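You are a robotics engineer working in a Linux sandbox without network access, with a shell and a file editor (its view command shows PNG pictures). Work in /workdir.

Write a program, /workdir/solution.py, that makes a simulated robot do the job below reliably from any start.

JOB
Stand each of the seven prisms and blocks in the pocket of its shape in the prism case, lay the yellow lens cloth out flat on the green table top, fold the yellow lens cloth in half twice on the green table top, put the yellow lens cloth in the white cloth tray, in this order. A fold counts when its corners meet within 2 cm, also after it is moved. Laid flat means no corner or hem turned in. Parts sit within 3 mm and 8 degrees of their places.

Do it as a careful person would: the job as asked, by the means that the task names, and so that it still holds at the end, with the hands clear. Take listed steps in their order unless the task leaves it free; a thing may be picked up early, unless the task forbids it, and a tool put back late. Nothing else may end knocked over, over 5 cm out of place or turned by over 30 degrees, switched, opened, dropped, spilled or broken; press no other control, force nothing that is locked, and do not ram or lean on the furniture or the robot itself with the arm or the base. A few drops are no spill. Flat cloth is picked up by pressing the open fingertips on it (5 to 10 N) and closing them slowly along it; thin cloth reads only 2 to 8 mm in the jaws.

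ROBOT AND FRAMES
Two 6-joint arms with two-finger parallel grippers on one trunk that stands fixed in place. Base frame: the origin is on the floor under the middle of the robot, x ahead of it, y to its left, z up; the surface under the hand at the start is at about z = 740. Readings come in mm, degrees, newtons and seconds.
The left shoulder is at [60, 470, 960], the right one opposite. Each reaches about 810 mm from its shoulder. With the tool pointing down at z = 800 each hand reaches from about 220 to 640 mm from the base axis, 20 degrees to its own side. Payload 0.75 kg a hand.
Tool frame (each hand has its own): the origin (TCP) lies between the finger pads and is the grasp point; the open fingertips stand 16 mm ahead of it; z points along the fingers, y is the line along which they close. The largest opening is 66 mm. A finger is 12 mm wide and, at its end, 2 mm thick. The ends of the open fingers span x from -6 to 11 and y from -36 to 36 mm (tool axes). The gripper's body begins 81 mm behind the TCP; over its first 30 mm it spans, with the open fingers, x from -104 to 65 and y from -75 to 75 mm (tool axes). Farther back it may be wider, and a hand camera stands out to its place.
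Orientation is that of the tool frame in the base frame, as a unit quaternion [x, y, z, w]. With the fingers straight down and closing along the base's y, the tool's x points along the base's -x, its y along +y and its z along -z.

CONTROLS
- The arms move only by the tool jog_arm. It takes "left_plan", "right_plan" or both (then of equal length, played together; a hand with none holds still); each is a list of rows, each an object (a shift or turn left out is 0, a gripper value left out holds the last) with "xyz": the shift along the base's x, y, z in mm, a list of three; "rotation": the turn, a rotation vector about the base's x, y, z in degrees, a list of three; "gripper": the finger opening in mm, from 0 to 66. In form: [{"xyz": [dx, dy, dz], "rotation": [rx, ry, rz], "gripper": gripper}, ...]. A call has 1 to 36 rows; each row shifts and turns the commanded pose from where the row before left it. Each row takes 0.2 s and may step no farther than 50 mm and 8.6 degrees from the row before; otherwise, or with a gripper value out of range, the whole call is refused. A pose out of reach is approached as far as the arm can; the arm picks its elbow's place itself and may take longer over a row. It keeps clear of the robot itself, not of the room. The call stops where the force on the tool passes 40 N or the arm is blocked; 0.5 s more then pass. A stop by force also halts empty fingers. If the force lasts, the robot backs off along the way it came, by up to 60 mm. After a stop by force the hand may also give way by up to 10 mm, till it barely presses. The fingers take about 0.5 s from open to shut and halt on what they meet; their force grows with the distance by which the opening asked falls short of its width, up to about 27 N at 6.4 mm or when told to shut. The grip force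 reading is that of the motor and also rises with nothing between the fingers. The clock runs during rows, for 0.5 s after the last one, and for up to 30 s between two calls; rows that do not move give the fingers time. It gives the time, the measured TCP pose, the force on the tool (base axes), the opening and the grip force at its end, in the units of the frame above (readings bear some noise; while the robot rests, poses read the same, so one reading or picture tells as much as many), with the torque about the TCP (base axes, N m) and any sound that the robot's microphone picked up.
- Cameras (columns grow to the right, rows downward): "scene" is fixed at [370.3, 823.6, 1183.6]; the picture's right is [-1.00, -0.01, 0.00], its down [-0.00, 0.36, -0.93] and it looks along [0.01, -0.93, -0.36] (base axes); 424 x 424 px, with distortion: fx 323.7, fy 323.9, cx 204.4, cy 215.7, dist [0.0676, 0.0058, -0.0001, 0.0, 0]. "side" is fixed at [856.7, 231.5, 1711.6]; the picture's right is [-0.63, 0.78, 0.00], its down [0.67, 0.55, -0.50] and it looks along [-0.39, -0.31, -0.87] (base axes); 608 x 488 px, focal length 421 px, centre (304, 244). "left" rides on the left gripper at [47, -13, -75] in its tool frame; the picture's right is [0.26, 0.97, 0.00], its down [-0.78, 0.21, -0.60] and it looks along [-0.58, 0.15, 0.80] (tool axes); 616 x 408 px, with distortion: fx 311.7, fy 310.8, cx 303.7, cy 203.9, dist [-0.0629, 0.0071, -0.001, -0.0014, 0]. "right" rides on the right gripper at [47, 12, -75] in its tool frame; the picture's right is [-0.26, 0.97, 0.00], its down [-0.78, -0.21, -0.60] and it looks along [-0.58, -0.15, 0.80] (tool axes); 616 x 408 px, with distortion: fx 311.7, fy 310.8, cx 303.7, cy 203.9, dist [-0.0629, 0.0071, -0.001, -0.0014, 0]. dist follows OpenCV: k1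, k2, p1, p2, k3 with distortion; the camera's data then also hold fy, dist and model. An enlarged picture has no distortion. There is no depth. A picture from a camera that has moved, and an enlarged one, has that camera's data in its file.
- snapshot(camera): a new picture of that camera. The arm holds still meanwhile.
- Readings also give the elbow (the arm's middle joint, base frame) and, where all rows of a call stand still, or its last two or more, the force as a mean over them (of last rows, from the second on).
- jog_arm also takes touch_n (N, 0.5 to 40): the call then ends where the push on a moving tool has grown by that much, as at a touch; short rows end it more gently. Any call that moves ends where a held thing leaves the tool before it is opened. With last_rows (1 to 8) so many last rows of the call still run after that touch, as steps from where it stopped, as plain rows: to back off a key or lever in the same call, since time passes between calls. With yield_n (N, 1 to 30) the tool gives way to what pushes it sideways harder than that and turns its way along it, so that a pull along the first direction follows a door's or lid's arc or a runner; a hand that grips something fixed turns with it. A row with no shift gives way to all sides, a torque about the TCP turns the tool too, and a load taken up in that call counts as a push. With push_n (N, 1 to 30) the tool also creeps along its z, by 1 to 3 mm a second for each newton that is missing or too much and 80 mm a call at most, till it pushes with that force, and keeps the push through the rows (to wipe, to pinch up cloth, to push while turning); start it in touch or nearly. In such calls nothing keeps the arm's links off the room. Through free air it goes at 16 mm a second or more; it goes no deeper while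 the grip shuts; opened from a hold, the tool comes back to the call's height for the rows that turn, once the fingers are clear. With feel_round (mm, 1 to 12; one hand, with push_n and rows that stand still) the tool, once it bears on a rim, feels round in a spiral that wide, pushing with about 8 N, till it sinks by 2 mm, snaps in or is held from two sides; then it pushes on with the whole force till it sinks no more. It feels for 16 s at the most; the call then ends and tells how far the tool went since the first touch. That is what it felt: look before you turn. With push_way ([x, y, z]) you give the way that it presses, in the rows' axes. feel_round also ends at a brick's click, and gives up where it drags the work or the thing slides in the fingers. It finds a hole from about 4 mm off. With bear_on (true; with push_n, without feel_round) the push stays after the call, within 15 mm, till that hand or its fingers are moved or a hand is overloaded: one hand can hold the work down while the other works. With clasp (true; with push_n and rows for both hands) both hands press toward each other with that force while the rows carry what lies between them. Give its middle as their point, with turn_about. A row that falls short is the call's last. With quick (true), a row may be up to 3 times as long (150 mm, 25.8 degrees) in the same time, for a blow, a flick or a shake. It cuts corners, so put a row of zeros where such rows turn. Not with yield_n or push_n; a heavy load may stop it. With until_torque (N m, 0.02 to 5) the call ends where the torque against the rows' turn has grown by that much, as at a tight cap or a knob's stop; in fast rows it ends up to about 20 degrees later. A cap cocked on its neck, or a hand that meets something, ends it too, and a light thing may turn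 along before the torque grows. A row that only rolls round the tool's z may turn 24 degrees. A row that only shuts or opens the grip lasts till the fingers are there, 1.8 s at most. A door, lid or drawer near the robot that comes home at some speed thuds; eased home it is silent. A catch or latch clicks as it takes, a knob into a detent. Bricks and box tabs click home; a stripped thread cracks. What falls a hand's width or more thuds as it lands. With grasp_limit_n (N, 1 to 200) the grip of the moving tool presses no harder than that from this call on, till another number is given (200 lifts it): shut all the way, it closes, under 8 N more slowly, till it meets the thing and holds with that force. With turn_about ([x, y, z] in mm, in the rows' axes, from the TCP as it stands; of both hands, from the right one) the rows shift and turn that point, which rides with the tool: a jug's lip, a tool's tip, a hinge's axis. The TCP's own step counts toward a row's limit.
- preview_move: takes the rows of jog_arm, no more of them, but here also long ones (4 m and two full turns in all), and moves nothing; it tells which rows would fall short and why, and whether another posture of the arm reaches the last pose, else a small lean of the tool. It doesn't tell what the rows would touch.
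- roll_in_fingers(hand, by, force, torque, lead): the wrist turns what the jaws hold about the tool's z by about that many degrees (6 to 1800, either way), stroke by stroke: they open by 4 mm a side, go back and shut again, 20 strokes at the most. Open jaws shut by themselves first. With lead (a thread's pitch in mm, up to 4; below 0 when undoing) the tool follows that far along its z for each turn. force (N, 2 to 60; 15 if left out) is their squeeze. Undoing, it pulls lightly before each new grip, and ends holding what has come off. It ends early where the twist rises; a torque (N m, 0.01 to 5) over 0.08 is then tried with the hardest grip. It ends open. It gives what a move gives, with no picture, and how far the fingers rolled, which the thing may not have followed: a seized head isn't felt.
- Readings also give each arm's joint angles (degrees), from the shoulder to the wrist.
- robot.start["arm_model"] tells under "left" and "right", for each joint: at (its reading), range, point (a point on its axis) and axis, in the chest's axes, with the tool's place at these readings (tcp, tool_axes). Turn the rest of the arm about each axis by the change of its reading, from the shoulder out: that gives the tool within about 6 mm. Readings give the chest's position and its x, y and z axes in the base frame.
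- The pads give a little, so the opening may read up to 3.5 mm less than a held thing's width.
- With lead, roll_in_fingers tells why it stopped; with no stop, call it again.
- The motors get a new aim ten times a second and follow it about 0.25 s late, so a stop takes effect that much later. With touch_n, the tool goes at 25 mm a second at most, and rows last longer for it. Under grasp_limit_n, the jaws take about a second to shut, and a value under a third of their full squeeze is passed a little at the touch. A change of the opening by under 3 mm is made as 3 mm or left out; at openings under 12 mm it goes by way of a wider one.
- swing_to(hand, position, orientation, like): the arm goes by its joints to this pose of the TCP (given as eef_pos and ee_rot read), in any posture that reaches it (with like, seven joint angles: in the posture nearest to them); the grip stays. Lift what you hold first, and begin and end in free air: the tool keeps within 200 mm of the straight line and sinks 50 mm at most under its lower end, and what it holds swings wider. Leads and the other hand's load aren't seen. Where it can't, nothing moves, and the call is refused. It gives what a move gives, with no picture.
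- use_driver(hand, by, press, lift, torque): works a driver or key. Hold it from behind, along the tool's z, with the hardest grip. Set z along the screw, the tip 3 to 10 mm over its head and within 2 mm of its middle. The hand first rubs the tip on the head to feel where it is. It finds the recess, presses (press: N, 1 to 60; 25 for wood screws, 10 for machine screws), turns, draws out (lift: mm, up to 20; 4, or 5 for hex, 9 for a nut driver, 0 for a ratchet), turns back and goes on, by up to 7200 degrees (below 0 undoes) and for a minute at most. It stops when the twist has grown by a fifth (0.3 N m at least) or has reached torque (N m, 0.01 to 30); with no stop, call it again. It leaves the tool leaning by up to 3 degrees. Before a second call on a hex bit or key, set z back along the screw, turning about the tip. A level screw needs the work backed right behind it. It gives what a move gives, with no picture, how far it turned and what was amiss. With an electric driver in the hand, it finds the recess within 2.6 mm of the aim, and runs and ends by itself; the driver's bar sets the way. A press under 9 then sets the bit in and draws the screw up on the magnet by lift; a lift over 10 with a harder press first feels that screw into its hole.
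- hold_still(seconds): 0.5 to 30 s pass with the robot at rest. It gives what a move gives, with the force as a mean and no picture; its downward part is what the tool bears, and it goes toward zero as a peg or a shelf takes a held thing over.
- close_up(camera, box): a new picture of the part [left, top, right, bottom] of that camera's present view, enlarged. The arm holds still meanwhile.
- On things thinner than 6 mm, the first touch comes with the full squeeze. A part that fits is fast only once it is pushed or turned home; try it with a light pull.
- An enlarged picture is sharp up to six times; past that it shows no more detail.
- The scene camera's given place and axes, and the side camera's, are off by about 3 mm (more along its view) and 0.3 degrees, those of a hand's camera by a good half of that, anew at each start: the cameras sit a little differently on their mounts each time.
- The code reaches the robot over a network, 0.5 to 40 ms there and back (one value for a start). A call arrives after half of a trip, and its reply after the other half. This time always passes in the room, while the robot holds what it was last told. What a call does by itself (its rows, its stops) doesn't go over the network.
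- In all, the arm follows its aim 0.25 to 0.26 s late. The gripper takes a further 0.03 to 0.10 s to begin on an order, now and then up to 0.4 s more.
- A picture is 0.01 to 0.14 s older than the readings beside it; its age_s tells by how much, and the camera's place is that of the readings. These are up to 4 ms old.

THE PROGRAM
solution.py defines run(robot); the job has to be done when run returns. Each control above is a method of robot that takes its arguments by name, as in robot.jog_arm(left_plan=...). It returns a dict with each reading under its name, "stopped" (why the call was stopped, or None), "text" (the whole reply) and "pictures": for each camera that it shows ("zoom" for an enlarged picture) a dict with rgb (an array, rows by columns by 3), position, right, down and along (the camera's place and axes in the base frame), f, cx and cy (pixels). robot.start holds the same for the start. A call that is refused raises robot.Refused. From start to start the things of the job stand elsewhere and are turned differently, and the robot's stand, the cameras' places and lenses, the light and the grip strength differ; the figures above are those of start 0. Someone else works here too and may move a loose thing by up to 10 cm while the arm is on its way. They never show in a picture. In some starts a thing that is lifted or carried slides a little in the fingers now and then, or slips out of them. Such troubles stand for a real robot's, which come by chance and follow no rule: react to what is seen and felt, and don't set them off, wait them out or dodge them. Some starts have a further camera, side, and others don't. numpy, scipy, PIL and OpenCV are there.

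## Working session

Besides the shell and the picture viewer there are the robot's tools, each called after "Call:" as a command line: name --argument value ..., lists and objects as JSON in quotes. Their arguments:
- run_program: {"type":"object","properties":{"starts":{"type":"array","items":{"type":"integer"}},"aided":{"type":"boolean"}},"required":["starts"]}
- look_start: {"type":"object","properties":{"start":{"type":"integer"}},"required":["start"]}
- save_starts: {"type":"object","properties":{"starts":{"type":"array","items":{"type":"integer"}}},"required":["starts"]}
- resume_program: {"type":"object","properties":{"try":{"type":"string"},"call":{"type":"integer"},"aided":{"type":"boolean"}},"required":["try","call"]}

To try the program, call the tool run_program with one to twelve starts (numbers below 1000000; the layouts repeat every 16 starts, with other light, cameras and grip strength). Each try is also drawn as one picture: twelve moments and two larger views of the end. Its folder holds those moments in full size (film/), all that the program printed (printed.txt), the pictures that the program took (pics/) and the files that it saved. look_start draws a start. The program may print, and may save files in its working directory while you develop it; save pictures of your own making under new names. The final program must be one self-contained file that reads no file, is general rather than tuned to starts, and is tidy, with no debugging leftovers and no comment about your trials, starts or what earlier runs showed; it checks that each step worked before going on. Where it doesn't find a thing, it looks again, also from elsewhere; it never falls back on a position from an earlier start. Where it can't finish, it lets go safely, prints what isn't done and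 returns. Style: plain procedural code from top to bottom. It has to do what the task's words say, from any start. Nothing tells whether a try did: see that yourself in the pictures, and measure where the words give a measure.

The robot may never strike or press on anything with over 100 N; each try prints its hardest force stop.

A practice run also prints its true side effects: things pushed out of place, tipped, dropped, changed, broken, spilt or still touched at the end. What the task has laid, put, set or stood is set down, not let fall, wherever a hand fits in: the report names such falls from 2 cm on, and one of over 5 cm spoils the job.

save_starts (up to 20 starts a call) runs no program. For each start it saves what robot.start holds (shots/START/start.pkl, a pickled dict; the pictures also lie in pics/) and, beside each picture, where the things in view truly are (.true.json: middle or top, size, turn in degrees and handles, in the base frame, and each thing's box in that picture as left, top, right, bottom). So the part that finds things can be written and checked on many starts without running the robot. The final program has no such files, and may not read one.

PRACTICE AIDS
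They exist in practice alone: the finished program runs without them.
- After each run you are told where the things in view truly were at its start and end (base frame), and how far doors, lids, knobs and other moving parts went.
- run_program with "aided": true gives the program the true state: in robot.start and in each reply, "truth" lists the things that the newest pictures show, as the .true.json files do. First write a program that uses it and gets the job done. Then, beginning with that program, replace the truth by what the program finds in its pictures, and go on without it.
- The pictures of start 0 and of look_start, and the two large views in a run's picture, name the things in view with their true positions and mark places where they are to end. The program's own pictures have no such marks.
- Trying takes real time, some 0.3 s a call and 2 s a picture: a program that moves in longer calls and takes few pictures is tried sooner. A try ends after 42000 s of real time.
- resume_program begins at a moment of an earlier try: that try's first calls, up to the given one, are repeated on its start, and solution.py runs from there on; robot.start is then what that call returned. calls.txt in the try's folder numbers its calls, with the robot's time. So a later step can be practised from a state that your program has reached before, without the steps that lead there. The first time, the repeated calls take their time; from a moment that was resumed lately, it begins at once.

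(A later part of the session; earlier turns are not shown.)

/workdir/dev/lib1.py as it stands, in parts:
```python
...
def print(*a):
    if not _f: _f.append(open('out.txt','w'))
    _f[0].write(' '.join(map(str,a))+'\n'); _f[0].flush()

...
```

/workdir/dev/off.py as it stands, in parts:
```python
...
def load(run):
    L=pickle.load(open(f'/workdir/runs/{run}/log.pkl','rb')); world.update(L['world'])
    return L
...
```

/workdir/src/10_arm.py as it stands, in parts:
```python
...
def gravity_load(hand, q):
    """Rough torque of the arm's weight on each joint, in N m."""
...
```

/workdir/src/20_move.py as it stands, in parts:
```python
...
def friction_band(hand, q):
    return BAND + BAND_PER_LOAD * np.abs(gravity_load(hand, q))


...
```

```bash
cd /workdir && cat src/20_move.py src/30_see.py
```

```text
# ---------------------------------------------------------------- moving the arms

# A joint rests short of its command: its weight sags it, and friction holds it anywhere in a band.
# An arm's "slack" tells where in that band each joint is, from -1 to 1.
SAG = np.array([0.0, 0.17, 0.125, 0.5, 0.6, 0.0])
BAND = np.array([0.17, 0.40, 0.45, 0.22, 0.30, 0.20])
BAND_PER_LOAD = np.array([0.0, 0.09, 0.0, 0.0, 0.0, 0.0])


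def friction_band(hand, q):
    return BAND + BAND_PER_LOAD * np.abs(gravity_load(hand, q))


def command_for(hand, q, slack):
    return q - SAG * gravity_load(hand, q) + slack * friction_band(hand, q)


def take_readings(reply, commands=None):
    """Note a reply; `commands` holds the last joint command of each hand that was moved."""
    world["readings"] = reply
    for hand in HANDS:
        arm = world[hand]
        q = read_joints(hand, reply)
        if commands and hand in commands:
            slack = (commands[hand] - command_for(hand, q, 0.0)) / friction_band(hand, q)
            arm["slack"] = np.clip(slack, -1.0, 1.0)
        arm["q"] = q
    return reply


def rows_along(hand, path):
    """The rows that lead the joints through `path`, and the last joint command."""
    arm = world[hand]
    q, slack = arm["q"], arm["slack"]
    command = command_for(hand, q, slack)
    pose, rows = chain(hand, command)[0], []
    for target in path:
        moving = np.abs(target - q) > 0.03
        slack, q = np.where(moving, np.sign(target - q), slack), np.where(moving, target, q)
        command = command_for(hand, target, slack)
        ahead = chain(hand, command)[0]
        rows.append({"xyz": ahead[0] - pose[0], "rotation": to_rotvec(ahead[1] @ pose[1].T)})
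        pose = ahead
    return rows, command


def within_row_limits(rows):
    """Carry what exceeds a row's limits over to the next row."""
    shift, twist, result = np.zeros(3), np.eye(3), []
    for row in rows:
        shift, twist = shift + row["xyz"], to_matrix(row["rotation"]) @ twist
        step = shift * min(1.0, 49.0 / (np.linalg.norm(shift) + 1e-9))
        rotvec = to_rotvec(twist)
        rotvec *= min(1.0, 8.5 / (np.linalg.norm(rotvec) + 1e-9))
        shift, twist = shift - step, twist @ to_matrix(-rotvec)
        result.append(dict(row, xyz=step.tolist(), rotation=rotvec.tolist()))
    return result


def follow(paths, grips=None, **options):
    """Lead one or both hands through joint paths of equal length; `grips` gives openings row by row."""
    count = len(next(iter(paths.values())))
    for first in range(0, count, 36):
        plans, commands = {}, {}
        for hand, path in paths.items():
            rows, commands[hand] = rows_along(hand, path[first:first + 36])
            for row, grip in zip(rows, (grips or {}).get(hand, [])[first:first + 36]):
                row["gripper"] = float(np.clip(grip, 0.0, 66.0))
            plans[hand + "_plan"] = within_row_limits(rows)
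        reply = take_readings(world["robot"].jog_arm(**plans, **options), commands)
        if reply["stopped"]:
            return False
    return True


def pace(tracks, speed):
    """Rows for dense joint tracks of equal length: at most `speed` mm a row, easing in and out."""
    effort = 0.0
    for hand, track in tracks.items():
        poses = [chain(hand, q)[0] for q in track]
        steps = np.array([gap(a, b) for a, b in zip(poses, poses[1:])])
        swing = np.abs(np.diff(track, axis=0)).max(axis=1)
        effort = np.maximum(effort, np.max([steps[:, 0] / speed, steps[:, 1] / 7.0, swing / 12.0], axis=0))
    marks = np.r_[0.0, np.cumsum(effort + 1e-9)]
    count = int(np.ceil(marks[-1])) + (2 if marks[-1] > 1.0 else 1 if marks[-1] > 0.3 else 0)
    weights = np.minimum(np.minimum(np.arange(1, count + 1) / 2.0, np.arange(count, 0, -1) / 2.5), 1.0)
    at = np.cumsum(weights) / weights.sum() * marks[-1]
    return {hand: np.array([np.interp(at, marks, joint) for joint in np.array(track).T]).T
            for hand, track in tracks.items()}


def straight_track(hand, poses, q=None, steps=8):
    """Joints along straight lines through `poses`, from q on; None where the arm cannot follow them."""
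    track = [world[hand]["q"] if q is None else q]
    for goal in poses:
        origin = tool_at(hand, track[-1])
        for t in np.arange(1, steps + 1) / steps:
            ahead = joints_for(hand, blend(origin, goal, t), track[-1], margin=0.5)
            if ahead is None or np.abs(ahead - track[-1]).max() > 60.0:
                return None
            track.append(ahead)
    return np.array(track)


def move(goals, speed=30.0, grips=None, **options):
    """Move hands in straight lines through their lists of poses. Tells whether they got through."""
    tracks = {hand: straight_track(hand, poses) for hand, poses in goals.items()}
    if any(track is None for track in tracks.values()):
        return False
    return follow(pace(tracks, speed), {hand: [grip] for hand, grip in (grips or {}).items()}, **options)


def settle(goals, tolerance=1.0, tries=3):
    """Bring hands to their poses, correcting until they are within `tolerance`."""
    for _ in range(tries):
        off = {hand: [pose] for hand, pose in goals.items()
               if np.max(np.array(gap(tool(hand), pose)) / [1.0, 0.6]) > tolerance}
        if not off or not move(off, speed=15.0):
            break
    return all(gap(tool(hand), pose)[0] < 3.0 * tolerance for hand, pose in goals.items())


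def set_grips(grips, rows=1, **options):
    """Open or shut fingers, evenly over some rows, with the arms at rest."""
    plans = {hand + "_plan": [{"gripper": float(np.clip(g, 0.0, 66.0))}
                              for g in np.linspace(opening(hand), grip, rows + 1)[1:]]
             for hand, grip in grips.items()}
    return take_readings(world["robot"].jog_arm(**plans, **options))


# Points of the hand's outline in the tool frame: fingertips, body, camera and wrist.
HAND_OUTLINE = np.array([[x, y, 16.0] for x in (-6, 8) for y in (-36, 36)]
                        + [[x, y, -81.0] for x in (-35, 35) for y in (-75, 75)]
                        + [[65.0, y, -81.0] for y in (-22, 22)]
                        + [[x, y, z] for x, z in ((-104, -100), (-135, -135)) for y in (-25, 25)]
                        + [[0.0, 0.0, -200.0]])


def lowest_point(pose):
    return apply(pose, HAND_OUTLINE)[:, 2].min()


def swing_track(hand, goal, floor):
    """Joints from here to the joints `goal`, arched so that the whole hand stays above `floor`."""
    q = world[hand]["q"]
    floor = min(floor, lowest_point(tool(hand)), lowest_point(tool_at(hand, goal)))
    track = np.linspace(q, goal, 25)
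    for way in track[1:-1]:
        for _ in range(6):
            pose = tool_at(hand, way)
            lack = floor - lowest_point(pose)
            if lack < 1.0:
                break
            way[1] -= np.degrees(lack / np.linalg.norm((pose[0] - world[hand]["shoulder"])[:2]))
    return track


def swing(hand, goal, floor=TABLE_Z + 70.0, speed=45.0, grip=None):
    """Take a hand through free air to the joints `goal`. Tells whether it arrived."""
    for _ in range(2):
        follow(pace({hand: swing_track(hand, goal, floor)}, speed), None if grip is None else {hand: [grip]})
        if gap(tool(hand), tool_at(hand, goal))[0] < 15.0 and np.abs(world[hand]["q"] - goal).max() < 25.0:
            return True
    return False


# ---------------------------------------------------------------- pictures

def as_view(picture):
    """A picture free of distortion, with its camera's pose and lens."""
    rgb, focal = np.asarray(picture["rgb"]), float(picture["f"])
    centre = np.array([picture["cx"], picture["cy"]]) - 0.5
    if picture.get("dist") is not None:
        lens = np.array([[focal, 0, centre[0]], [0, picture.get("fy", focal), centre[1]], [0, 0, 1.0]])
        plain = np.array([[focal, 0, centre[0]], [0, focal, centre[1]], [0, 0, 1.0]])
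        maps = cv2.initUndistortRectifyMap(lens, np.asarray(picture["dist"], float), None, plain,
                                           rgb.shape[1::-1], cv2.CV_32FC1)
        rgb = cv2.remap(rgb, *maps, cv2.INTER_CUBIC, borderMode=cv2.BORDER_REPLICATE)
    u, _, vt = np.linalg.svd(np.array([picture["right"], picture["down"], picture["along"]], float).T)
    return {"rgb": rgb.astype(np.float32), "focal": focal, "centre": centre,
            "pose": (np.array(picture["position"], float), u @ vt)}


def project(view, points):
    local = (np.asarray(points, float) - view["pose"][0]) @ view["pose"][1]
    return local[..., :2] / np.maximum(local[..., 2:], 1e-3) * view["focal"] + view["centre"]


def on_plane(view, pixels, z):
    """Where the rays through these pixels meet the height z."""
    flat = (np.asarray(pixels, float) - view["centre"]) / view["focal"]
    rays = np.concatenate([flat, np.ones_like(flat[..., :1])], axis=-1) @ view["pose"][1].T
    return view["pose"][0] + rays * (z - view["pose"][0][2]) / np.minimum(rays[..., 2:], -1e-3)


def inside(view, pixels, border=0.0):
    height, width = view["rgb"].shape[:2]
    return np.all((pixels >= border) & (pixels <= np.array([width, height]) - 1 - border), axis=-1)


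def sample(image, pixels):
    """Values of an image at a two-dimensional array of pixels; zero outside."""
    pixels = np.clip(pixels, -1e4, 1e4).astype(np.float32)
    return cv2.remap(image.astype(np.float32, copy=False), pixels[..., 0], pixels[..., 1], cv2.INTER_LINEAR)


def bare_view(camera):
    """What a camera would see now, without taking the picture."""
    view = dict(world["lenses"][camera])
    if camera in HANDS:
        view["pose"] = compose(tool(camera), camera_mount(camera))
    return view


def look(camera, around=None):
    """Take a picture, enlarged on the points `around` if any are given."""
    whole, box = bare_view(camera), None
    if around is not None:
        size, pixels = np.array(whole["rgb"].shape[1::-1]), project(whole, around)
        low, high = np.clip(pixels.min(axis=0), 0, size), np.clip(pixels.max(axis=0), 0, size)
        half = size * max(((high - low) / size).max(), 1 / 6) / 2
        middle = np.clip((low + high) / 2, half, size - half)
        if half[0] < 0.42 * size[0]:
            box = [int(round(v)) for v in np.r_[middle - half, middle + half]]
    if box is None:
        view = as_view(world["robot"].snapshot(camera=camera)["pictures"][camera])
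    else:
        view = as_view(world["robot"].close_up(camera=camera, box=box)["pictures"]["zoom"])
    view["camera"] = camera
    if camera in HANDS:
        view.update(pose=whole["pose"], q=world[camera]["q"].copy(), opening=opening(camera))
    return view


def grid_on(low, high, step, z):
    """Points on a level plane: rows run along y, columns along x."""
    x, y = np.meshgrid(np.arange(low[0], high[0], step), np.arange(low[1], high[1], step))
    return np.stack([x, y, np.full_like(x, z)], axis=-1)


def box_corners(centre, half):
    return np.asarray(centre, float) + np.array(list(itertools.product((-1, 1), repeat=3))) * half


def edge_normals(view, points, tangents):
    """Pixels of points on edges, and the edges' normals in the picture."""
    pixels = project(view, points)
    along = unit(project(view, points + 0.1 * tangents) - pixels)
    return pixels, np.c_[-along[:, 1], along[:, 0]]


def edge_slopes(view, points, normals, pivot):
    """How far points move along their normals, in pixels, for a shift (mm) and turn (degrees) about `pivot`."""
    position, R = view["pose"]
    local = (points - position) @ R
    depth = local[:, 2:]
    per_mm = np.c_[normals, -(normals * local[:, :2]).sum(axis=1, keepdims=True) / depth] @ R.T * view["focal"] / depth
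    return np.c_[per_mm, np.radians(np.cross(points - pivot, per_mm))]


def strongest_step(strength, offsets):
    """For each row of edge strengths: the offset of its peak, to a fraction of a pixel, and the peak's height."""
    peak, height = strength.argmax(axis=1), strength.max(axis=1)
    close = np.abs(offsets - offsets[peak][:, None]) < 1.6
    weight = np.clip(strength - 0.6 * height[:, None], 0, None) * close + 1e-9
    return (weight * offsets).sum(axis=1) / weight.sum(axis=1), height * (peak > 0) * (peak < len(offsets) - 1)


def robust_step(slopes, misses, scale, prior):
    """Least squares that shrugs off misses well beyond `scale`. Gives the step and its information."""
    step = np.zeros(slopes.shape[1])
    for width in (3.0, 2.0, 1.4, 1.0, 1.0):
        weight = 1.0 / (1.0 + ((misses - slopes @ step) / (width * scale)) ** 2) ** 2
        information = slopes.T @ (slopes * weight[:, None]) + prior
        step = np.linalg.solve(information, slopes.T @ (weight * misses))
    return step, information


def nudged(pose, step):
    return pose[0] + step[:3], to_matrix(step[3:]) @ pose[1]


def viewpoint(hand, target, distance, direction, pixel=(300, 150), roll=None):
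    """Joints that put `target` at that pixel of the hand's camera, seen as nearly as possible from
    `distance` along `direction`. `roll` asks for a heading of the tool. None if there are none."""
    lens, mount, best = world["lenses"][hand], camera_mount(hand), (np.inf, None)
    ray = mount[1] @ unit(np.r_[(np.array(pixel) - lens["centre"]) / lens["focal"], 1.0])
    away = unit(lifted(target - world[hand]["shoulder"], 0.0))
    for give in (0.0, 0.15, 0.3, 0.5, 0.8, 1.2):
        sight = unit(unit(direction) + give * away)
        base = Rotation.align_vectors([sight], [ray])[0].as_matrix()
        for spin in range(0, 360, 20):
            R = to_matrix(sight * spin) @ base
            pose = (target - sight * distance * (1 + 0.3 * give) - R @ mount[0], R)
            q = joints_for(hand, pose, np.array([0, 0, 0, 0, 90.0, 0]), margin=3.0)
            if q is None or q[4] < 12.0 or lowest_point(pose) < TABLE_Z + 75.0 or pose[0][0] < 240.0:
                continue
            cost = 200.0 * give + 0.25 * np.abs(q - world[hand]["q"]).max() + 0.1 * abs(q[3])
            cost += 0.0 if roll is None else abs(wrap(heading(R[:, 1]) - 90.0 - roll))
            best = min(best, (cost, q), key=lambda option: option[0])
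    return best[1]
```

```bash
cd /workdir && cat src/40_case.py src/90_start.py dev/hooks.py dev/off.py dev/mk.sh dev/e4.py
```

```text
# ---------------------------------------------------------------- the prisms' shapes and the case

def arc(radius, first, last, count):
    return np.array([bearing(a)[:2] * radius for a in np.linspace(first, last, count)])


# End faces, counter-clockwise about the middle of their bounding box, as they lie in the case.
OUTLINES = {
    "triangular prism": np.array([[-20, -17.32], [20, -17.32], [0, 17.32]]),
    "half round block": arc(27, 0, 180, 13) - [0, 13.5],
    "right angle prism": np.array([[-18.0, -18], [18, -18], [-18, 18]]),
    "oblong block": np.array([[-11.0, -23], [11, -23], [11, 23], [-11, 23]]),
    "round rod lens": arc(13, 0, 345, 24),
    "splitter cube": np.array([[-12.5, -12.5], [12.5, -12.5], [12.5, 12.5], [-12.5, 12.5]]),
    "trapezoid prism": np.array([[-26.0, -10], [26, -10], [12, 10], [-12, 10]]),
}
POCKETS = {
    "triangular prism": (-88.0, 37.77), "half round block": (-5.0, 37.5), "right angle prism": (86.0, 36.0),
    "oblong block": (-94.0, -36.0), "round rod lens": (-40.0, -34.0), "splitter cube": (17.0, -34.0),
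    "trapezoid prism": (85.0, -34.0),
}
PRISM_LENGTH, POCKET_PLAY, POCKET_DEPTH = 30.0, 0.9, 12.0
FOAM_Z = TABLE_Z + 18.0
FOAM = np.array([[-120.0, -70], [120, -70], [120, 70], [-120, 70]])
CASE_HALF = np.array([127.0, 77.0, 1.0])


def grown(outline, by):
    edges = unit(np.roll(outline, -1, axis=0) - outline)
    out = np.c_[edges[:, 1], -edges[:, 0]]
    before = np.roll(out, 1, axis=0)
    return outline + by * (out + before) / (1 + (out * before).sum(axis=1, keepdims=True))


def along_outline(outline, spacing, inset):
    """Points and tangents along the sides of a level outline, keeping off its corners."""
    points, tangents = [], []
    for a, b in zip(outline, np.roll(outline, -1, axis=0)):
        length = np.linalg.norm(b - a)
        for s in np.linspace(inset, length - inset, int(length / spacing)) if length > 9 else [length / 2]:
            points.append(lifted(a + (b - a) * s / length, 0.0))
            tangents.append(lifted((b - a) / length, 0.0))
    return np.array(points), np.array(tangents)


def pocket_outline(name):
    return grown(OUTLINES[name], POCKET_PLAY) + POCKETS[name]


def foam_mask(rgb):
    r, g, b = np.moveaxis(cv2.GaussianBlur(rgb, (0, 0), 1.0), -1, 0)
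    return (b > 1.12 * g) & (b > 1.12 * r) & (b > 24) & (r > 0.36 * b)


def red_mask(rgb):
    r, g, b = np.moveaxis(cv2.GaussianBlur(rgb, (0, 0), 1.0), -1, 0)
    return (r > 1.45 * g) & (r > 1.4 * b) & (r > 35) & (g < 1.5 * b)


def find_case(view):
    """A rough pose of the case in a picture, by matching its pattern on the foam's plane; None if absent."""
    step, half = 3.0, 50
    foam, red = foam_mask(view["rgb"]), red_mask(view["rgb"])
    if foam.sum() < 300:
        return None
    grid = grid_on((100, -700), (1100, 1100), step, FOAM_Z)
    pixels = project(view, grid)
    bright = sample(view["rgb"].mean(axis=2), pixels) > 70
    foam, red = sample(foam, pixels), sample(red, pixels)
    evidence = (foam - red - 0.5 * bright * (1 - foam) * (1 - red)).astype(np.float32)
    density = cv2.blur(foam, (31, 31)) * np.sqrt(cv2.blur(red, (61, 61)).clip(1e-4))
    row, column = np.clip(np.unravel_index(density.argmax(), density.shape), 95, np.array(density.shape) - 96)
    window, best = evidence[row - 95:row + 96, column - 95:column + 96], (0.0, None)
    for yaw in range(0, 360, 4):
        pattern = np.zeros((2 * half + 1, 2 * half + 1), np.float32)
        for outline, value in [(grown(FOAM, 18), -1), (FOAM, 1)] + [(pocket_outline(n), -3) for n in POCKETS]:
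            corners = (outline @ turn(2, yaw)[:2, :2].T / step + half) * 16
            cv2.fillPoly(pattern, [corners.round().astype(np.int32)], value, shift=4)
        _, score, _, (x, y) = cv2.minMaxLoc(cv2.matchTemplate(window, pattern, cv2.TM_CCORR))
        if score > best[0]:
            best = (score, (grid[row - 95 + y + half, column - 95 + x + half], turn(2, yaw)))
    return best[1] if best[0] > 1000 else None


def track_case(view, pose, reach=8.0, filled=(), hidden=None):
    """Fit the case to the foam's edges, searching up to `reach` mm from `pose`.
    Gives its pose, that pose's information, and the number of edge points that agree; or None."""
    rims = [along_outline(pocket_outline(name), 3.0, 2.5) for name in POCKETS if name not in filled]
    border = along_outline(grown(FOAM, -0.2)[::-1], 5.0, 4.0)
    points, tangents = (np.concatenate(part) for part in zip(*rims, border))
    blueness = cv2.GaussianBlur(view["rgb"] @ np.float32([-0.36, -0.1, 1.0]), (0, 0), 0.7)
    foam = foam_mask(view["rgb"]).astype(np.float32)
    hidden = np.zeros(foam.shape, np.float32) if hidden is None else hidden.astype(np.float32)
    span = max(reach * view["focal"] / np.linalg.norm(pose[0] - view["pose"][0]), 3.0)
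    for span in np.r_[np.geomspace(span, 3.0, 1 + int(np.log2(span / 3.0) * 1.5)), 2.5]:
        spots = apply(pose, points)
        pixels, normals = edge_normals(view, spots, tangents @ pose[1].T)
        offsets = np.arange(-span, span + 0.01, 0.5)
        line = pixels[:, None] + offsets[:, None] * normals[:, None]
        ahead = normals[:, None]
        outer, inner = sample(blueness, line + ahead), sample(blueness, line - ahead)
        usable = (sample(foam, line + 3 * ahead) > 0.5) & inside(view, line, 3.0) & (sample(hidden, line) < 0.01)
        misses, height = strongest_step((outer - inner) * usable, offsets)
        seen = height > 0.3 * np.median(blueness[foam > 0]) if foam.any() else height > np.inf
        if seen.sum() < 25:
            return None
        slopes = edge_slopes(view, spots[seen], normals[seen], pose[0])
        step, information = robust_step(slopes, misses[seen], max(span / 5.0, 0.7), np.eye(6) * 0.02)
        pose = nudged(pose, step)
    agree = int((np.abs(misses[seen] - slopes @ step) < 0.8).sum())
    return (pose, information, agree) if agree > max(0.6 * seen.sum(), 30) else None


# ---------------------------------------------------------------- calibration

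def note_sighting(view, fit):
    """Keep the case's pose relative to a hand's camera, with how well it is known."""
    pose, information, _ = fit
    arm = np.cross(np.eye(3), pose[0] - view["pose"][0]).T * np.radians(1.0)
    lever = np.block([[np.eye(3), arm], [np.zeros((3, 3)), np.eye(3)]])
    spread = np.linalg.inv(information) * 1.0 + lever @ np.diag([0.4 ** 2] * 3 + [0.08 ** 2] * 3) @ lever.T
    world["sightings"].append({
        "hand": view["camera"], "q": view["q"], "load": gravity_load(view["camera"], view["q"]),
        "case": compose(inverse(view["pose"]), pose), "stay": world["stay"],
        "weight": np.linalg.inv(np.linalg.cholesky(spread))})


def calibrate(hands):
    """Fit the arms' calibrations so that all sightings show the case level on the table, in one place
    for each of its stays."""
    sightings = [s for s in world["sightings"] if s["hand"] in hands]
    stays, size = sorted({s["stay"] for s in sightings}), len(CALIBRATION_SPREAD)

    def seen_at(s, calibration):
        hand = s["hand"]
        camera = compose(tool_at(hand, s["q"], calibration, s["load"]), camera_mount(hand, calibration))
        return compose(camera, s["case"])

    def misfit(s, calibration, place):
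        position, R = seen_at(s, calibration)
        twist = R @ turn(2, -place[2])
        angles = np.degrees((twist - twist.T)[[2, 0, 1], [1, 2, 0]] / 2)
        return s["weight"] @ np.r_[position - lifted(place, FOAM_Z), angles]

    firsts = [seen_at(s, world[s["hand"]]["calibration"])
              for s in (next(s for s in sightings if s["stay"] == stay) for stay in stays)]
    x = np.concatenate([world[hand]["calibration"] for hand in hands]
                       + [[p[0], p[1], heading(R[:, 0])] for p, R in firsts])
    prior = np.r_[np.tile(CALIBRATION_SPREAD ** -2.0, len(hands)), np.zeros(3 * len(stays))]
    for _ in range(4):
        information, pull = np.diag(prior + 1e-6), -prior * x
        for s in sightings:
            own = np.r_[hands.index(s["hand"]) * size + np.arange(size),
                        len(hands) * size + 3 * stays.index(s["stay"]) + np.arange(3)]
            r = misfit(s, x[own[:size]], x[own[size:]])
            slopes = np.array([misfit(s, y[:size], y[size:]) - r for y in x[own] + 0.01 * np.eye(size + 3)]).T / 0.01
            s["misfit"] = np.linalg.norm(r)
            trust = min(1.0, 5.0 / s["misfit"])
            information[np.ix_(own, own)] += trust * slopes.T @ slopes
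            pull[own] -= trust * slopes.T @ r
        step = np.linalg.solve(information, pull)
        x = x + step
        if np.abs(step).max() < 0.3:
            break
    for i, hand in enumerate(hands):
        world[hand]["calibration"] = x[i * size:(i + 1) * size]
    world["case"] = (lifted(x[-3:], FOAM_Z), turn(2, x[-1]))


# ---------------------------------------------------------------- the job

def wake_up(robot):
    start = robot.start
    world.update(robot=robot, sightings=[], stay=0, case=None,
                 lenses={camera: as_view(picture) for camera, picture in start["pictures"].items()})
    for hand in HANDS:
        shoulder = np.array(start["arm_model"][hand]["point"][1]) + [0.0, 0.0, start["chest position"][2]]
        world[hand] = {"shoulder": shoulder, "calibration": np.zeros(len(CALIBRATION_SPREAD)), "slack": np.zeros(6)}
        world[hand]["q"] = read_joints(hand, start)
        world[hand]["mount"] = compose(inverse(tool(hand)), world["lenses"][hand]["pose"])
    take_readings(start)


# ================= DEV HOOKS (not in the final program)
import pickle as _pk, time as _tm, traceback as _tb
_out=[]; VIEWS=[]; MOVES=[]; TRUTH={}
def log(*a):
    if not _out: _out.append(open('out.txt','w'))
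    np.set_printoptions(precision=2,suppress=True,linewidth=200)
    _out[0].write('[%d %.0fs] '%(_Rob.n,world.get('readings',{}).get('clock',0))+' '.join(('%.2f'%x if isinstance(x,float) else str(x)) for x in a)+'\n'); _out[0].flush()
class _Rob:
    n=0
    def __init__(s,r): s.r=r; s.start=r.start; s.Refused=r.Refused; s.note(r.start)
    def note(s,o):
        for t in o.get('truth') or []: TRUTH[t['name']]=t
    def __getattr__(s,name):
        def f(**k):
            o=getattr(s.r,name)(**k); _Rob.n+=1; s.note(o)
            if o.get('stopped'): log('STOPPED',name,o['stopped'][:150])
            for key in o:
                if 'short' in key: log('SHORT',key,str(o[key])[:150])
            return o
        return f
_look=look
def look(camera,around=None):
    v=_look(camera,around); v['n']=_Rob.n
    VIEWS.append(dict(v,rgb=cv2.imencode('.png',v['rgb'].astype(np.uint8))[1],tag=world.get('tag'),truth=dict(TRUTH)))
    return v
_follow=follow
def follow(paths,grips=None,**o):
    before={h:(world[h]['q'].copy(),world[h]['slack'].copy()) for h in paths}
    r=_follow(paths,grips,**o)
    for h in paths: MOVES.append((h,before[h],np.array(paths[h]),world[h]['q'].copy(),r,o))
    return r
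def dump():
    _pk.dump(dict(views=VIEWS,moves=MOVES,world={k:v for k,v in world.items() if k not in('robot','readings')},truth=TRUTH),open('log.pkl','wb'))
def dev_run(robot,fn):
    try: fn(_Rob(robot))
    except Exception: log(_tb.format_exc()); raise
    finally: log('cpu',_tm.process_time()); dump()
import glob,pickle,sys,time,json
exec(''.join(open(f).read() for f in sorted(glob.glob('/workdir/src/*.py'))))
np.set_printoptions(precision=2,suppress=True,linewidth=200)
class Fake:
    def __init__(s,n): s.start=pickle.load(open(f'/workdir/shots/{n%16}/start.pkl','rb'))
def truth0(n): return {t['name']:t for t in json.load(open(f'/workdir/shots/{n%16}/pics/000_side.true.json'))['things']}
def load(run):
    L=pickle.load(open(f'/workdir/runs/{run}/log.pkl','rb')); world.update(L['world'])
    return L
def dec(v): return dict(v,rgb=cv2.imdecode(v['rgb'],1).astype(np.float32))
def show(ims,cols,w=None,fn='/workdir/v/a.png'):
    ims=[np.clip(i,0,255).astype(np.uint8) for i in ims]; ims=[np.dstack([i]*3) if i.ndim==2 else i for i in ims]
    w=w or 1800//cols; h=int(w*ims[0].shape[0]/ims[0].shape[1]); o=[]
    for im in ims:
        s=min(w/im.shape[1],h/im.shape[0]); im=cv2.resize(im,None,fx=s,fy=s,interpolation=cv2.INTER_AREA)[:h,:w]; b=np.zeros((h,w,3),np.uint8); b[:im.shape[0],:im.shape[1]]=im; o.append(b)
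    while len(o)%cols: o.append(np.zeros((h,w,3),np.uint8))
    cv2.imwrite(fn,np.vstack([np.hstack(o[i:i+cols]) for i in range(0,len(o),cols)])[:,:,::-1])
#!/bin/bash
cd /workdir; cat src/*.py dev/hooks.py "$@" > solution.py; python3 -m py_compile solution.py
def main(robot):
    wake_up(robot)
    v=look('scene'); c=find_case(v); log('scene case',c and (c[0],heading(c[1][:,0])))
    v=look('scene',apply(c,box_corners([0,0,0],CASE_HALF+15))); f=track_case(v,c,12); log('track',f and (f[0][0],heading(f[0][1][:,0]),f[2]))
    if f: c=(lifted(f[0][0],FOAM_Z),turn(2,heading(f[0][1][:,0])))
    world['case']=c
    park={h:joints_for(h,(world[h]['shoulder']+[300,0,60],pointing(0))) for h in HANDS}
    swing('right',park['right'],grip=66)
    for hand in HANDS:
        out=heading(c[0]-world[hand]['shoulder']); far=max(0,np.linalg.norm((c[0]-world[hand]['shoulder'])[:2])-600)
        for k,(dist,tilt,az,roll) in enumerate([(300,20,0,0),(260,30,-70,-60),(330,10,0,-80),(260,50,-20,-10),(260,30,70,60),(330,10,0,80),(400,35,0,30),(230,20,0,0),(300,45,40,-40),(300,45,-40,50),(280,25,10,100),(280,25,-10,-100)]):
            d=-UP*np.cos(np.radians(tilt))+bearing(out+az)*np.sin(np.radians(tilt))
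            q=viewpoint(hand,world['case'][0],dist+far*.8,d,(300,170),out+roll)
            if q is None: log(hand,k,'no view'); continue
            ok=swing(hand,q,grip=66)
            world['tag']='cal'
            v=look(hand,apply(world['case'],box_corners([0,0,0],CASE_HALF+(30 if k<2 else 5))))
            g=find_case(v) if k<2 else world['case']
            f=g and track_case(v,g,12)
            log(hand,k,ok,q.round(),'err',(world[hand]['q']-q),gap(tool(hand),tool_at(hand,q)),f and (f[2],np.array(gap(f[0],world['case']))))
            if f:
                note_sighting(v,f); t=_tm.time(); calibrate(['left'] if hand=='left' else ['left','right'])
        log(world[hand]['calibration'],world['case'][0],heading(world['case'][1][:,0]),np.array([s['misfit'] for s in world['sightings']]).round(1),_tm.time()-t)
        if hand=='right': swing(hand,park[hand]); break
        pad=np.array(TRUTH['black pad']['centre'])+[25,0,12]
        world['tag']='survey'
        for tilt,az,roll,off in [(0,0,90,0),(0,0,-90,0),(30,0,0,0),(30,90,90,0),(30,-90,-90,0),(20,180,0,0)]:
            d=-UP*np.cos(np.radians(tilt))+bearing(az)*np.sin(np.radians(tilt))
            q=viewpoint(hand,pad,330,d,(300,180),roll)
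            if q is None: log('no survey view',tilt,az); continue
            swing(hand,q); look(hand); look(hand,box_corners(pad,[80,150,15]))
        world['tag']='near'
        for n in OUTLINES:
            p=np.array(TRUTH[n]['centre'])
            for tilt,az in [(0,0),(35,50),(35,-70)]:
                d=-UP*np.cos(np.radians(tilt))+bearing(az)*np.sin(np.radians(tilt))
                q=viewpoint(hand,p,200,d,(300,130))
                if q is None: continue
                swing(hand,q); world['tag']='near '+n; look(hand,box_corners(p,[32,32,18]))
        # fine moves
        P=(lifted(world['case'][0],830)-[60,0,0],pointing(out,20)); q=joints_for(hand,P); swing(hand,q); rng=np.random.default_rng(0); E=[]
        for i in range(24):
            G=nudged(P,rng.normal(0,1,6)*[1.5,1.5,1.5,.4,.4,.6]*(1 if i%6 else 8)); move({hand:[G]},speed=15); E.append(gap(tool(hand),G)[0])
        log('fine',np.array(E).round(1))
        swing(hand,joints_for(hand,(world[hand]['shoulder']+[250,150,80],pointing(30))))
def run(robot): dev_run(robot,main)
```

```bash
cd /workdir && ls runs && cat > dev/fine.py <<'E'
exec(open('dev/off.py').read())
for run in ['007_start0','007_start8','007_start13']:
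    L=load(run)
    M=[m for m in L['moves'] if m[0]=='left']
    # find fine sequence
    idx=[i for i,m in enumerate(M) if len(m[2])<=4]
    print(run,len(M),len(idx))
    for i in range(len(M)-25,len(M)-1):
        h,(q0,s0),path,q1,ok,o=M[i]
        print(len(path),'want',(path[-1]-q0),'err',(q1-path[-1]),'s0',s0.round(1))
    print('q',q1,'load',gravity_load('left',q1),'band',friction_band('left',q1))
E
python3 dev/fine.py
```

```text
002_start0
003_start0
003_start14
003_start6
004_start1
005_start1
006_start1
006_start2
007_start0
007_start13
007_start14
007_start15
007_start5
007_start8
007_start0 67 26
2 want [ 0.74 -0.52 -0.2  -3.34  0.    4.45] err [ 0.06  0.19 -0.2  -0.42 -0.16  0.36] s0 [ 1.   1.  -1.  -1.   0.6  1. ]
2 want [-1.15  0.59  0.35  3.88 -0.24 -4.87] err [-0.   -0.38  0.26 -0.3  -0.88  0.15] s0 [ 0.6 -1.  -0.5  0.9  1.  -0.8]
2 want [ 0.54 -0.11  0.8  -0.08  0.47  0.38] err [-0.09  0.26 -0.09  0.07  0.17  0.13] s0 [-1.   1.   0.4  1.   1.  -1. ]
2 want [-0.04  0.25 -1.35 -1.08  1.24  0.57] err [ 0.07 -0.23  0.44  0.06 -0.35  0.11] s0 [ 1.  -1.   1.  -1.   0.4  0.3]
1 want [-0.28  0.33 -0.33  1.1  -0.37 -0.93] err [-0.06  0.12 -0.27  0.22  0.12 -0.08] s0 [-1.   1.  -1.  -1.   1.   0.4]
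1 want [ 0.41 -0.29  0.27 -0.82  0.63  0.79] err [-0.07  0.27 -0.28 -0.03  0.39  0.05] s0 [-0.6  0.9 -0.4 -0.  -1.  -0.6]
4 want [  3.75  -1.42   0.97 -12.78   1.47  16.73] err [ 0.08 -0.16  0.16 -0.14  0.3   0.15] s0 [ 1.  -1.   1.  -0.9 -0.3  0.7]
4 want [ -4.21   1.74  -1.87  13.47  -1.39 -16.64] err [ 0.07 -0.29  0.39 -0.16 -0.19  0.33] s0 [ 0.5 -0.9  0.6 -0.3 -0.   0.2]
1 want [-0.26 -0.08  0.46  0.52 -0.99 -1.5 ] err [ 0.03  0.05 -0.21  0.25  0.07 -0.27] s0 [-1.  1. -1.  1.  1. -1.]
2 want [ 0.62 -0.58  1.19 -1.38 -0.43  0.63] err [-0.03  0.12 -0.06 -0.04 -0.22  0.02] s0 [-1.  -1.   1.  -0.2 -1.   0.4]
1 want [-0.09  0.29 -1.18  0.99  1.25 -0.33] err [ 0.02 -0.3   0.34  0.05  0.11 -0.24] s0 [ 1.  -1.   1.  -0.8 -0.3  0.9]
2 want [-0.65  0.22  0.28  0.61 -1.15 -0.11] err [-0.12  0.3  -0.07  0.45 -0.26 -0.71] s0 [-1.   1.  -1.   0.8  0.6  0.2]
4 want [ 0.42 -1.37 -1.26 -0.97 -1.01  5.69] err [-0.22  0.24 -0.36  0.44 -0.06 -0.77] s0 [-0.3  0.7  1.  -1.  -0.1  1. ]
4 want [ 0.06  0.53  2.34 -0.28  1.2  -5.03] err [ 0.1  -0.23 -0.11 -0.26  0.3   0.63] s0 [ 1.  -1.  -0.2 -1.  -0.8  1. ]
1 want [ 0.69  0.32 -0.25 -1.85  0.39  2.92] err [ 0.19  0.14  0.04 -0.44  0.1   0.08] s0 [ 0.4  1.   1.   0.2 -0.  -1. ]
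1 want [-0.79 -0.04  0.12  2.09 -0.58 -1.86] err [ 0.26  0.05 -0.04 -0.29 -0.12  0.25] s0 [-0.1  0.9 -1.   1.   0.7  0.6]
1 want [-0.11  0.51 -0.72  0.6   0.25 -0.27] err [-0.15 -0.01  0.24  0.36 -0.05 -0.55] s0 [-1.  -1.   1.   1.  -0.6 -1. ]
2 want [ 0.34 -0.46  0.07 -0.79 -0.14  0.71] err [-0.22  0.23 -0.09  0.31 -0.05 -0.31] s0 [-0.1  1.  -1.  -0.7  1.   1. ]
4 want [ 1.84 -3.74  8.41 -2.54 -4.09  3.91] err [ 0.01 -0.03 -0.18 -0.03 -0.33  0.1 ] s0 [ 1.  -1.   1.  -1.  -0.8  1. ]
4 want [-1.62  4.15 -9.72  1.8   6.42 -3.19] err [ 0.08 -0.17  0.23 -0.09 -0.12  0.44] s0 [ 1.  -1.   1.  -0.8  0.1  0.5]
1 want [-0.61 -0.37  1.43  1.46 -1.86 -2.81] err [-0.02  0.34 -0.49 -0.07  0.28 -0.32] s0 [-1.  1. -1.  1.  1. -1.]
1 want [ 0.53 -0.76  1.54 -0.97 -1.1   2.01] err [-0.05 -0.18  0.18  0.02 -0.42 -0.43] s0 [-0.9 -1.   1.   1.  -1.   0.6]
1 want [-0.18  1.02 -2.27 -0.19  2.96  0.77] err [ 0.   -0.44  0.51 -0.26 -0.21  0.27] s0 [ 1.  -0.8  0.6 -1.   0.4  1. ]
1 want [ 0.24 -0.49  1.26  0.26 -1.11 -0.46] err [ 0.1   0.36 -0.64 -0.26  0.46  0.45] s0 [-1.   1.  -1.   0.2  1.  -0.3]
q [37.1  42.17 72.44  0.72 44.48  4.42] load [-0.    8.73  3.82  0.    0.41  0.01] band [0.17 1.19 0.45 0.22 0.3  0.2 ]
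007_start8 65 22
2 want [ 1.01 -0.99  0.63 -3.87 -0.67  6.17] err [ 0.16  0.31  0.13 -0.52 -0.61  0.63] s0 [ 1.   1.  -0.8 -1.  -0.5  1. ]
2 want [-1.52  1.1  -0.69  5.42  0.83 -7.46] err [ 0.12 -0.21 -0.04 -0.19 -0.16  0.25] s0 [ 0.1 -1.   0.7  1.   1.  -1. ]
2 want [ 0.39 -0.34  1.17 -0.47 -0.35  0.55] err [-0.06  0.37 -0.15 -0.15 -0.24  0.32] s0 [-1.   1.  -0.9  1.   1.  -1. ]
2 want [ 0.11 -0.04 -0.89 -1.86  1.15  1.59] err [ 0.01 -0.28  0.39  0.25 -0.45 -0.36] s0 [ 1.  -1.   1.  -0.3 -0.2 -0.6]
1 want [-0.29  0.5  -0.49  1.87  0.16 -1.55] err [ 0.17 -0.4  -0.23 -0.87  0.35  1.23] s0 [ 1.  -0.7 -1.  -1.   1.   1. ]
2 want [ 0.26  0.04  0.5  -0.51  0.16  0.3 ] err [-0.08 -0.02  0.03  0.54  0.57 -0.65] s0 [-1.   1.  -0.5  1.  -0.2 -1. ]
5 want [  4.63  -2.23   2.62 -21.44  -0.87  28.36] err [-0.14  0.31 -0.05  0.2   0.15 -0.69] s0 [ 1.   1.   0.9 -1.  -0.9  1. ]
5 want [ -4.82   2.41  -3.71  21.26   1.18 -26.85] err [ 0.13 -0.39  0.09 -0.14 -0.1   0.74] s0 [ 1.  -1.   1.  -1.   0.5  1. ]
1 want [-0.51  0.23  0.35  1.35 -0.85 -2.82] err [ 0.06  0.08 -0.31 -0.2   0.25  0.4 ] s0 [-1.  1. -1.  1.  1. -1.]
2 want [ 0.59 -0.76  1.54 -1.48 -1.07  0.67] err [-0.24  0.36 -0.05  0.6   0.1  -0.94] s0 [-1.   0.9  1.   1.  -1.  -1. ]
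2 want [ 0.27 -0.21 -0.86  0.49  1.12  0.42] err [ 0.02 -0.21  0.34  0.2  -0.08  0.22] s0 [ 1. -1.  1. -1. -1.  1.]
2 want [-0.88  0.62 -0.54  1.29 -0.41 -1.61] err [ 0.12 -0.4  -0.07 -0.57 -0.08  0.76] s0 [ 0.9 -0.8 -1.   0.1  1.  -0.1]
4 want [ 0.36 -1.4  -1.18  2.39  0.23  2.89] err [ 0.11  0.43 -0.08  0.52 -0.02 -0.61] s0 [-1.   1.  -0.8  1.  -0.7 -1. ]
4 want [-0.53  1.1   1.97 -2.91 -0.52 -3.7 ] err [ 0.11 -0.44 -0.08 -0.18 -0.18  0.42] s0 [ 0.3 -1.  -0.8 -1.   1.   1. ]
2 want [ 0.96  0.19  0.35 -3.48  0.27  5.12] err [-0.07  0.14  0.08  0.09  0.13 -0.32] s0 [-1.   1.   1.  -0.2 -0.4 -1. ]
1 want [-0.7   0.26 -0.44  2.61 -0.05 -2.87] err [ 0.11  0.17 -0.19 -0.05 -0.03  0.25] s0 [ 1.   0.9  0.8 -1.   0.6  1. ]
1 want [ 0.19  0.22 -0.14  0.42  0.01 -0.22] err [ 0.05  0.07  0.   -0.3  -0.03  0.34] s0 [-1.   0.8 -0.6  1.  -0.9 -1. ]
1 want [ 0.12 -0.68  0.34 -0.02 -0.15 -0.16] err [-0.11  0.42 -0.01  0.72 -0.16 -0.74] s0 [ 0.7  0.9 -1.   1.  -0.8 -1. ]
4 want [ 0.77 -3.    6.58 -3.85 -3.51  4.54] err [-0.02 -0.21  0.11  0.86 -0.17 -0.9 ] s0 [ 1.  -1.   1.  -1.  -0.5  1. ]
4 want [-0.4   3.1  -7.66  0.7   5.34 -1.2 ] err [-0.17 -0.52  0.28 -0.27 -0.35  0.15] s0 [ 1.  -0.8  0.8 -1.  -0.4  1. ]
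2 want [-0.75  0.52  0.42  3.22 -0.97 -4.45] err [ 0.12 -0.01 -0.11 -1.07  0.05  1.48] s0 [ 0.  1. -1.  1.  1. -1.]
2 want [ 0.36 -0.38  1.13 -0.29 -1.    0.68] err [-0.07  0.41  0.    0.32 -0.12 -0.78] s0 [-1.  1.  1.  1. -1. -1.]
2 want [ 0.1   0.15 -1.54 -1.76  2.26  2.38] err [ 0.02 -0.15 -0.11  0.26  0.27  0.02] s0 [ 1.  -1.   1.  -1.  -0.6  1. ]
1 want [ 0.01 -0.62  1.43  0.26 -1.3  -0.83] err [ 0.06  0.26 -0.04  0.13 -0.01 -0.3 ] s0 [ 0.9  1.  -0.8 -1.   0.1  0.9]
q [ 14.57  20.17 112.98  -0.78  28.67   2.61] load [-0.    6.3   3.12  0.01  0.38  0.  ] band [0.17 0.97 0.45 0.22 0.3  0.2 ]
007_start13 64 21
2 want [ 0.66 -1.17  0.63 -3.16 -0.49  5.  ] err [-0.14  0.11 -0.09  0.5  -0.56 -0.55] s0 [ 0.3  1.  -1.  -1.   0.7  1. ]
2 want [-1.09  1.34 -0.69  3.81  1.07 -5.62] err [ 0.13 -0.36  0.54 -0.25 -0.72  0.4 ] s0 [ 1.  -1.   1.  -1.   0.9  1. ]
2 want [ 0.29 -0.25  0.73 -0.33  0.13  0.23] err [ 0.07  0.24 -0.04 -0.34  0.08  0.26] s0 [-1.  1. -1.  1.  1. -1.]
2 want [ 0.04  0.12 -1.03 -1.61  0.73  1.63] err [ 0.03 -0.1  -0.01 -0.31 -0.07 -0.04] s0 [ 0.6 -1.   1.   0.6  0.7 -0.3]
1 want [-0.29  0.32 -0.15  2.32 -0.08 -1.72] err [-0.15  0.01 -0.08  0.22 -0.09 -0.73] s0 [ 0.8  1.  -1.   0.4  1.   1. ]
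1 want [ 0.55 -0.4   0.44 -1.58  0.49  2.16] err [-0.2   0.24 -0.36  0.24  0.2  -0.32] s0 [-0.1  1.  -0.8 -0.  -0.7  1. ]
5 want [  4.33  -2.71   3.67 -19.98  -1.69  26.5 ] err [ 0.06 -0.15  0.14 -0.22  0.2   0.41] s0 [ 1.  -1.   1.  -1.   0.3  1. ]
5 want [ -4.51   3.17  -4.71  20.38   2.43 -26.23] err [-0.02 -0.29  0.04 -0.09  0.47  0.12] s0 [ 0.6 -0.8  0.7 -0.   0.3 -1. ]
1 want [-0.37  0.14  0.37  1.35 -1.39 -2.2 ] err [-0.02  0.04 -0.02 -0.24  0.08  0.49] s0 [-0.9  1.  -1.   1.  -0.6 -1. ]
2 want [ 0.56 -0.8   1.44 -1.23 -1.09  0.28] err [ 0.1   0.15  0.21 -0.15 -0.2  -0.04] s0 [-0.9  1.   1.   1.  -1.  -1. ]
2 want [-0.02  0.01 -1.15  1.06  1.5  -0.27] err [ 0.01 -0.15  0.44  0.6  -0.1  -0.95] s0 [ 0.4 -1.   0.5 -0.3 -0.3  1. ]
2 want [-0.81  0.64 -0.82  0.82 -0.21 -0.27] err [ 0.03 -0.25 -0.08  0.39 -0.11 -0.21] s0 [ 0.3 -0.9 -1.  -1.   1.   1. ]
4 want [ 0.46 -1.46 -1.25  1.86  0.56  3.62] err [ 0.11  0.28 -0.3  -0.04  0.51  0.5 ] s0 [-1.   1.  -0.8 -0.8 -0.6  0.1]
4 want [-0.57  1.14  2.34 -2.72 -1.47 -4.67] err [-0.15 -0.17 -0.12  0.07 -0.09  0.02] s0 [ 0.4 -1.  -0.3  1.  -0.7 -1. ]
2 want [ 1.15 -0.13  0.53 -3.5   0.04  5.2 ] err [ 0.11  0.13  0.04 -0.39  0.03  0.54] s0 [-0.1  1.   1.  -1.  -0.7 -1. ]
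1 want [-0.82  0.31 -0.53  2.87  0.23 -3.44] err [ 0.12 -0.33  0.48  0.05 -0.11  0.01] s0 [ 0.3 -1.   0.9  0.8  0.9 -1. ]
1 want [ 0.19  0.68 -0.76  0.29  0.11  0.06] err [-0.05  0.08 -0.45  0.22  0.56  0.07] s0 [-1.   1.  -1.   0.8  1.  -1. ]
1 want [ 0.19 -0.69  0.83 -0.4  -0.81 -0.03] err [-0.14  0.4  -0.52  0.4   0.04 -0.59] s0 [ 1.   0.9 -0.   0.  -0.9  0.6]
5 want [ 0.33 -3.1   7.34 -3.08 -3.95  3.5 ] err [ 0.09 -0.21 -0.03  0.2  -0.04 -0.48] s0 [ 1. -1.  1. -1. -1.  1.]
4 want [ 0.01  3.24 -7.76  0.81  5.37 -0.67] err [ 0.17 -0.25  0.24 -0.37  0.    0.53] s0 [ 0.5 -0.8  1.  -1.  -0.9  1. ]
2 want [-1.09  0.29  0.34  3.26 -1.18 -4.69] err [ 0.04  0.08 -0.04 -0.15 -0.2   0.11] s0 [-0.5  1.  -1.   1.   1.  -1. ]
1 want [ 0.36 -0.52  1.15 -1.01 -0.81  1.8 ] err [ 0.13  0.48 -0.73 -0.18  0.49  0.18] s0 [-1.   0.9  1.   1.  -0.3 -1. ]
1 want [ 0.    0.13 -0.85 -1.45  1.61  1.59] err [ 0.01 -0.14  0.53  0.07 -0.41 -0.17] s0 [ 0.3 -1.   1.  -0.2 -1.   0.1]
1 want [-0.07 -0.66  0.85  0.55 -0.65 -0.78] err [-0.04  0.02 -0.25 -0.15  0.05  0.2 ] s0 [ 0.2  1.  -1.  -1.   1.   1. ]
q [  8.39  22.76 108.09  -3.38  27.69   1.13] load [-0.    6.68  3.26  0.01  0.42 -0.01] band [0.17 1.   0.45 0.22 0.3  0.2 ]
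```

```bash
cd /workdir && cat dev/e3.py dev/fric3.py dev/fric4.py; ls runs/006_start1 runs/005_start1 runs/004_start1
```

```text
def run(robot):
    init(robot)
    rng=np.random.default_rng(1)
    def mv(d,rv=(0,0,0),n=1):
        jog(left_plan=[dict(xyz=(np.array(d)/n).tolist(),rotation=(np.array(rv)/n).tolist())]*n)
    for p,yaw,lean in (([330,400,830],-15,0),([560,330,830],-15,0),([600,150,830],-30,25)):
        go('left',p,down(yaw,lean))
        for ax in np.eye(3):
            for s in (1,-1):
                for i in range(8): mv(ax*s*2.5)
        robot.hold_still(seconds=3); mv([0,0,0])
        for i in range(20): mv(rng.normal(0,10,3),rng.normal(0,2,3),n=int(rng.integers(2,5)))
    save()
import numpy as np,pickle
from scipy.spatial.transform import Rotation as Rot
from scipy.optimize import least_squares
J=[0,1,3,4,5,6]
def rot(a,d):
    c,s=np.cos(np.radians(d)),np.sin(np.radians(d)); i,j=(a+1)%3,(a+2)%3
    R=np.eye(3);R[i,i]=R[j,j]=c;R[j,i]=s;R[i,j]=-s; return R
M=np.array([[0,0,1],[0,1,0],[-1,0,0.]])
def fk(h,q,x=(305.94,11.31,300,199.7,60,470,960,0,0)):
    s=-1 if h=='left' else 1; sh=np.array([x[4],-s*x[5],x[6]])
    A=rot(2,s*q[0]); el=sh+A@rot(1,q[1]+x[1])@[0,0,x[0]]; B=A@rot(1,q[1]+q[2]-90+x[7]); w=el+B[:,0]*x[2]
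    T=B@rot(0,s*q[3])@rot(1,q[4]+x[8])@rot(0,s*q[5])@M
    return w+T[:,2]*x[3],T,el
if __name__=='__main__':
    D=[]
    for r in ['003_start6','003_start0','003_start14','005_start1']:
        for e in pickle.load(open(f'runs/{r}/log.pkl','rb')):
            for h in('left','right'):
                if h=='right' and r[2]=='3': continue
                s=e['st']; D.append((h,np.array(s[h+'_joint angles'])[J],s[h+'_eef_pos'],Rot.from_quat(s[h+'_ee_rot']).as_matrix(),s[h+'_elbow'],s['chest position']))
    def res(x):
        o=[]
        for h,q,p,T,el,c in D:
            P,R,E=fk(h,q,x); o.append(np.r_[P-p,Rot.from_matrix(R@T.T).as_rotvec(degrees=True)*5,E-el])
        return np.ravel(o)
    s=least_squares(res,[305.94,11.31,300,199.7,60,470,960,0,0]); print(s.x.round(2),s.fun.reshape(-1,9).std(0).round(2),np.std([d[5] for d in D],0))
exec(open('src/10_arm.py').read())
import pickle,sys
for h,y in (('left',470),('right',-470)): world[h]={'shoulder':np.array([60,y,959.9])}
h='left'
for run,s in (('006_start1',1),('006_start2',2)):
    C=pickle.load(open(f'runs/{run}/calls.pkl','rb')); s0=pickle.load(open(f'shots/{s}/start.pkl','rb'))
    p=np.array(s0[h+'_eef_pos']);R=Rotation.from_quat(s0[h+'_ee_rot']).as_matrix(); CM=[];Q=[]
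    for k,r in C[:190]:
        for row in k.get(h+'_plan',[]): p=p+row.get('xyz',[0,0,0]); R=to_matrix(row.get('rotation',[0,0,0]))@R
        CM.append((p,R)); Q.append(np.array(r[h+'_joint angles'])[JOINTS])
    Q=np.array(Q); G=np.array([gravity_load(h,q) for q in Q]); dq=np.diff(Q,axis=0,prepend=Q[:1]); S=np.sign(dq); ok=abs(dq)>.35
    def res(x):
        QC=np.array([ideal_joints(h,(p+x[:3],R@to_matrix(x[3:6])),q) for (p,R),q in zip(CM,Q)])
        e=QC-Q-(-x[6:12]*G+S*(x[12:18]+x[18:24]*abs(G)))
        return np.r_[(e*ok).ravel(),x[6:12]*.3,x[18:24]*.5]
    o=least_squares(res,np.zeros(24),loss='soft_l1',f_scale=.2); x=o.x
    print('init',x[:6].round(2),'sag',x[6:12].round(3),'a',x[12:18].round(2),'b',x[18:24].round(3)); e=o.fun[:-12].reshape(-1,6); print(' rms',[e[ok[:,j],j].std().round(2) for j in range(6)],'G',abs(G).min(0).round(2),abs(G).max(0).round(2))
runs/004_start1:
calls.txt
film
film.png
out.txt
pics
printed.txt
solution.py

runs/005_start1:
calls.pkl
calls.txt
film
film.png
log.pkl
out.txt
pics
printed.txt
solution.py

runs/006_start1:
calls.pkl
calls.txt
film
film.png
log.pkl
out.txt
pics
printed.txt
solution.py
```

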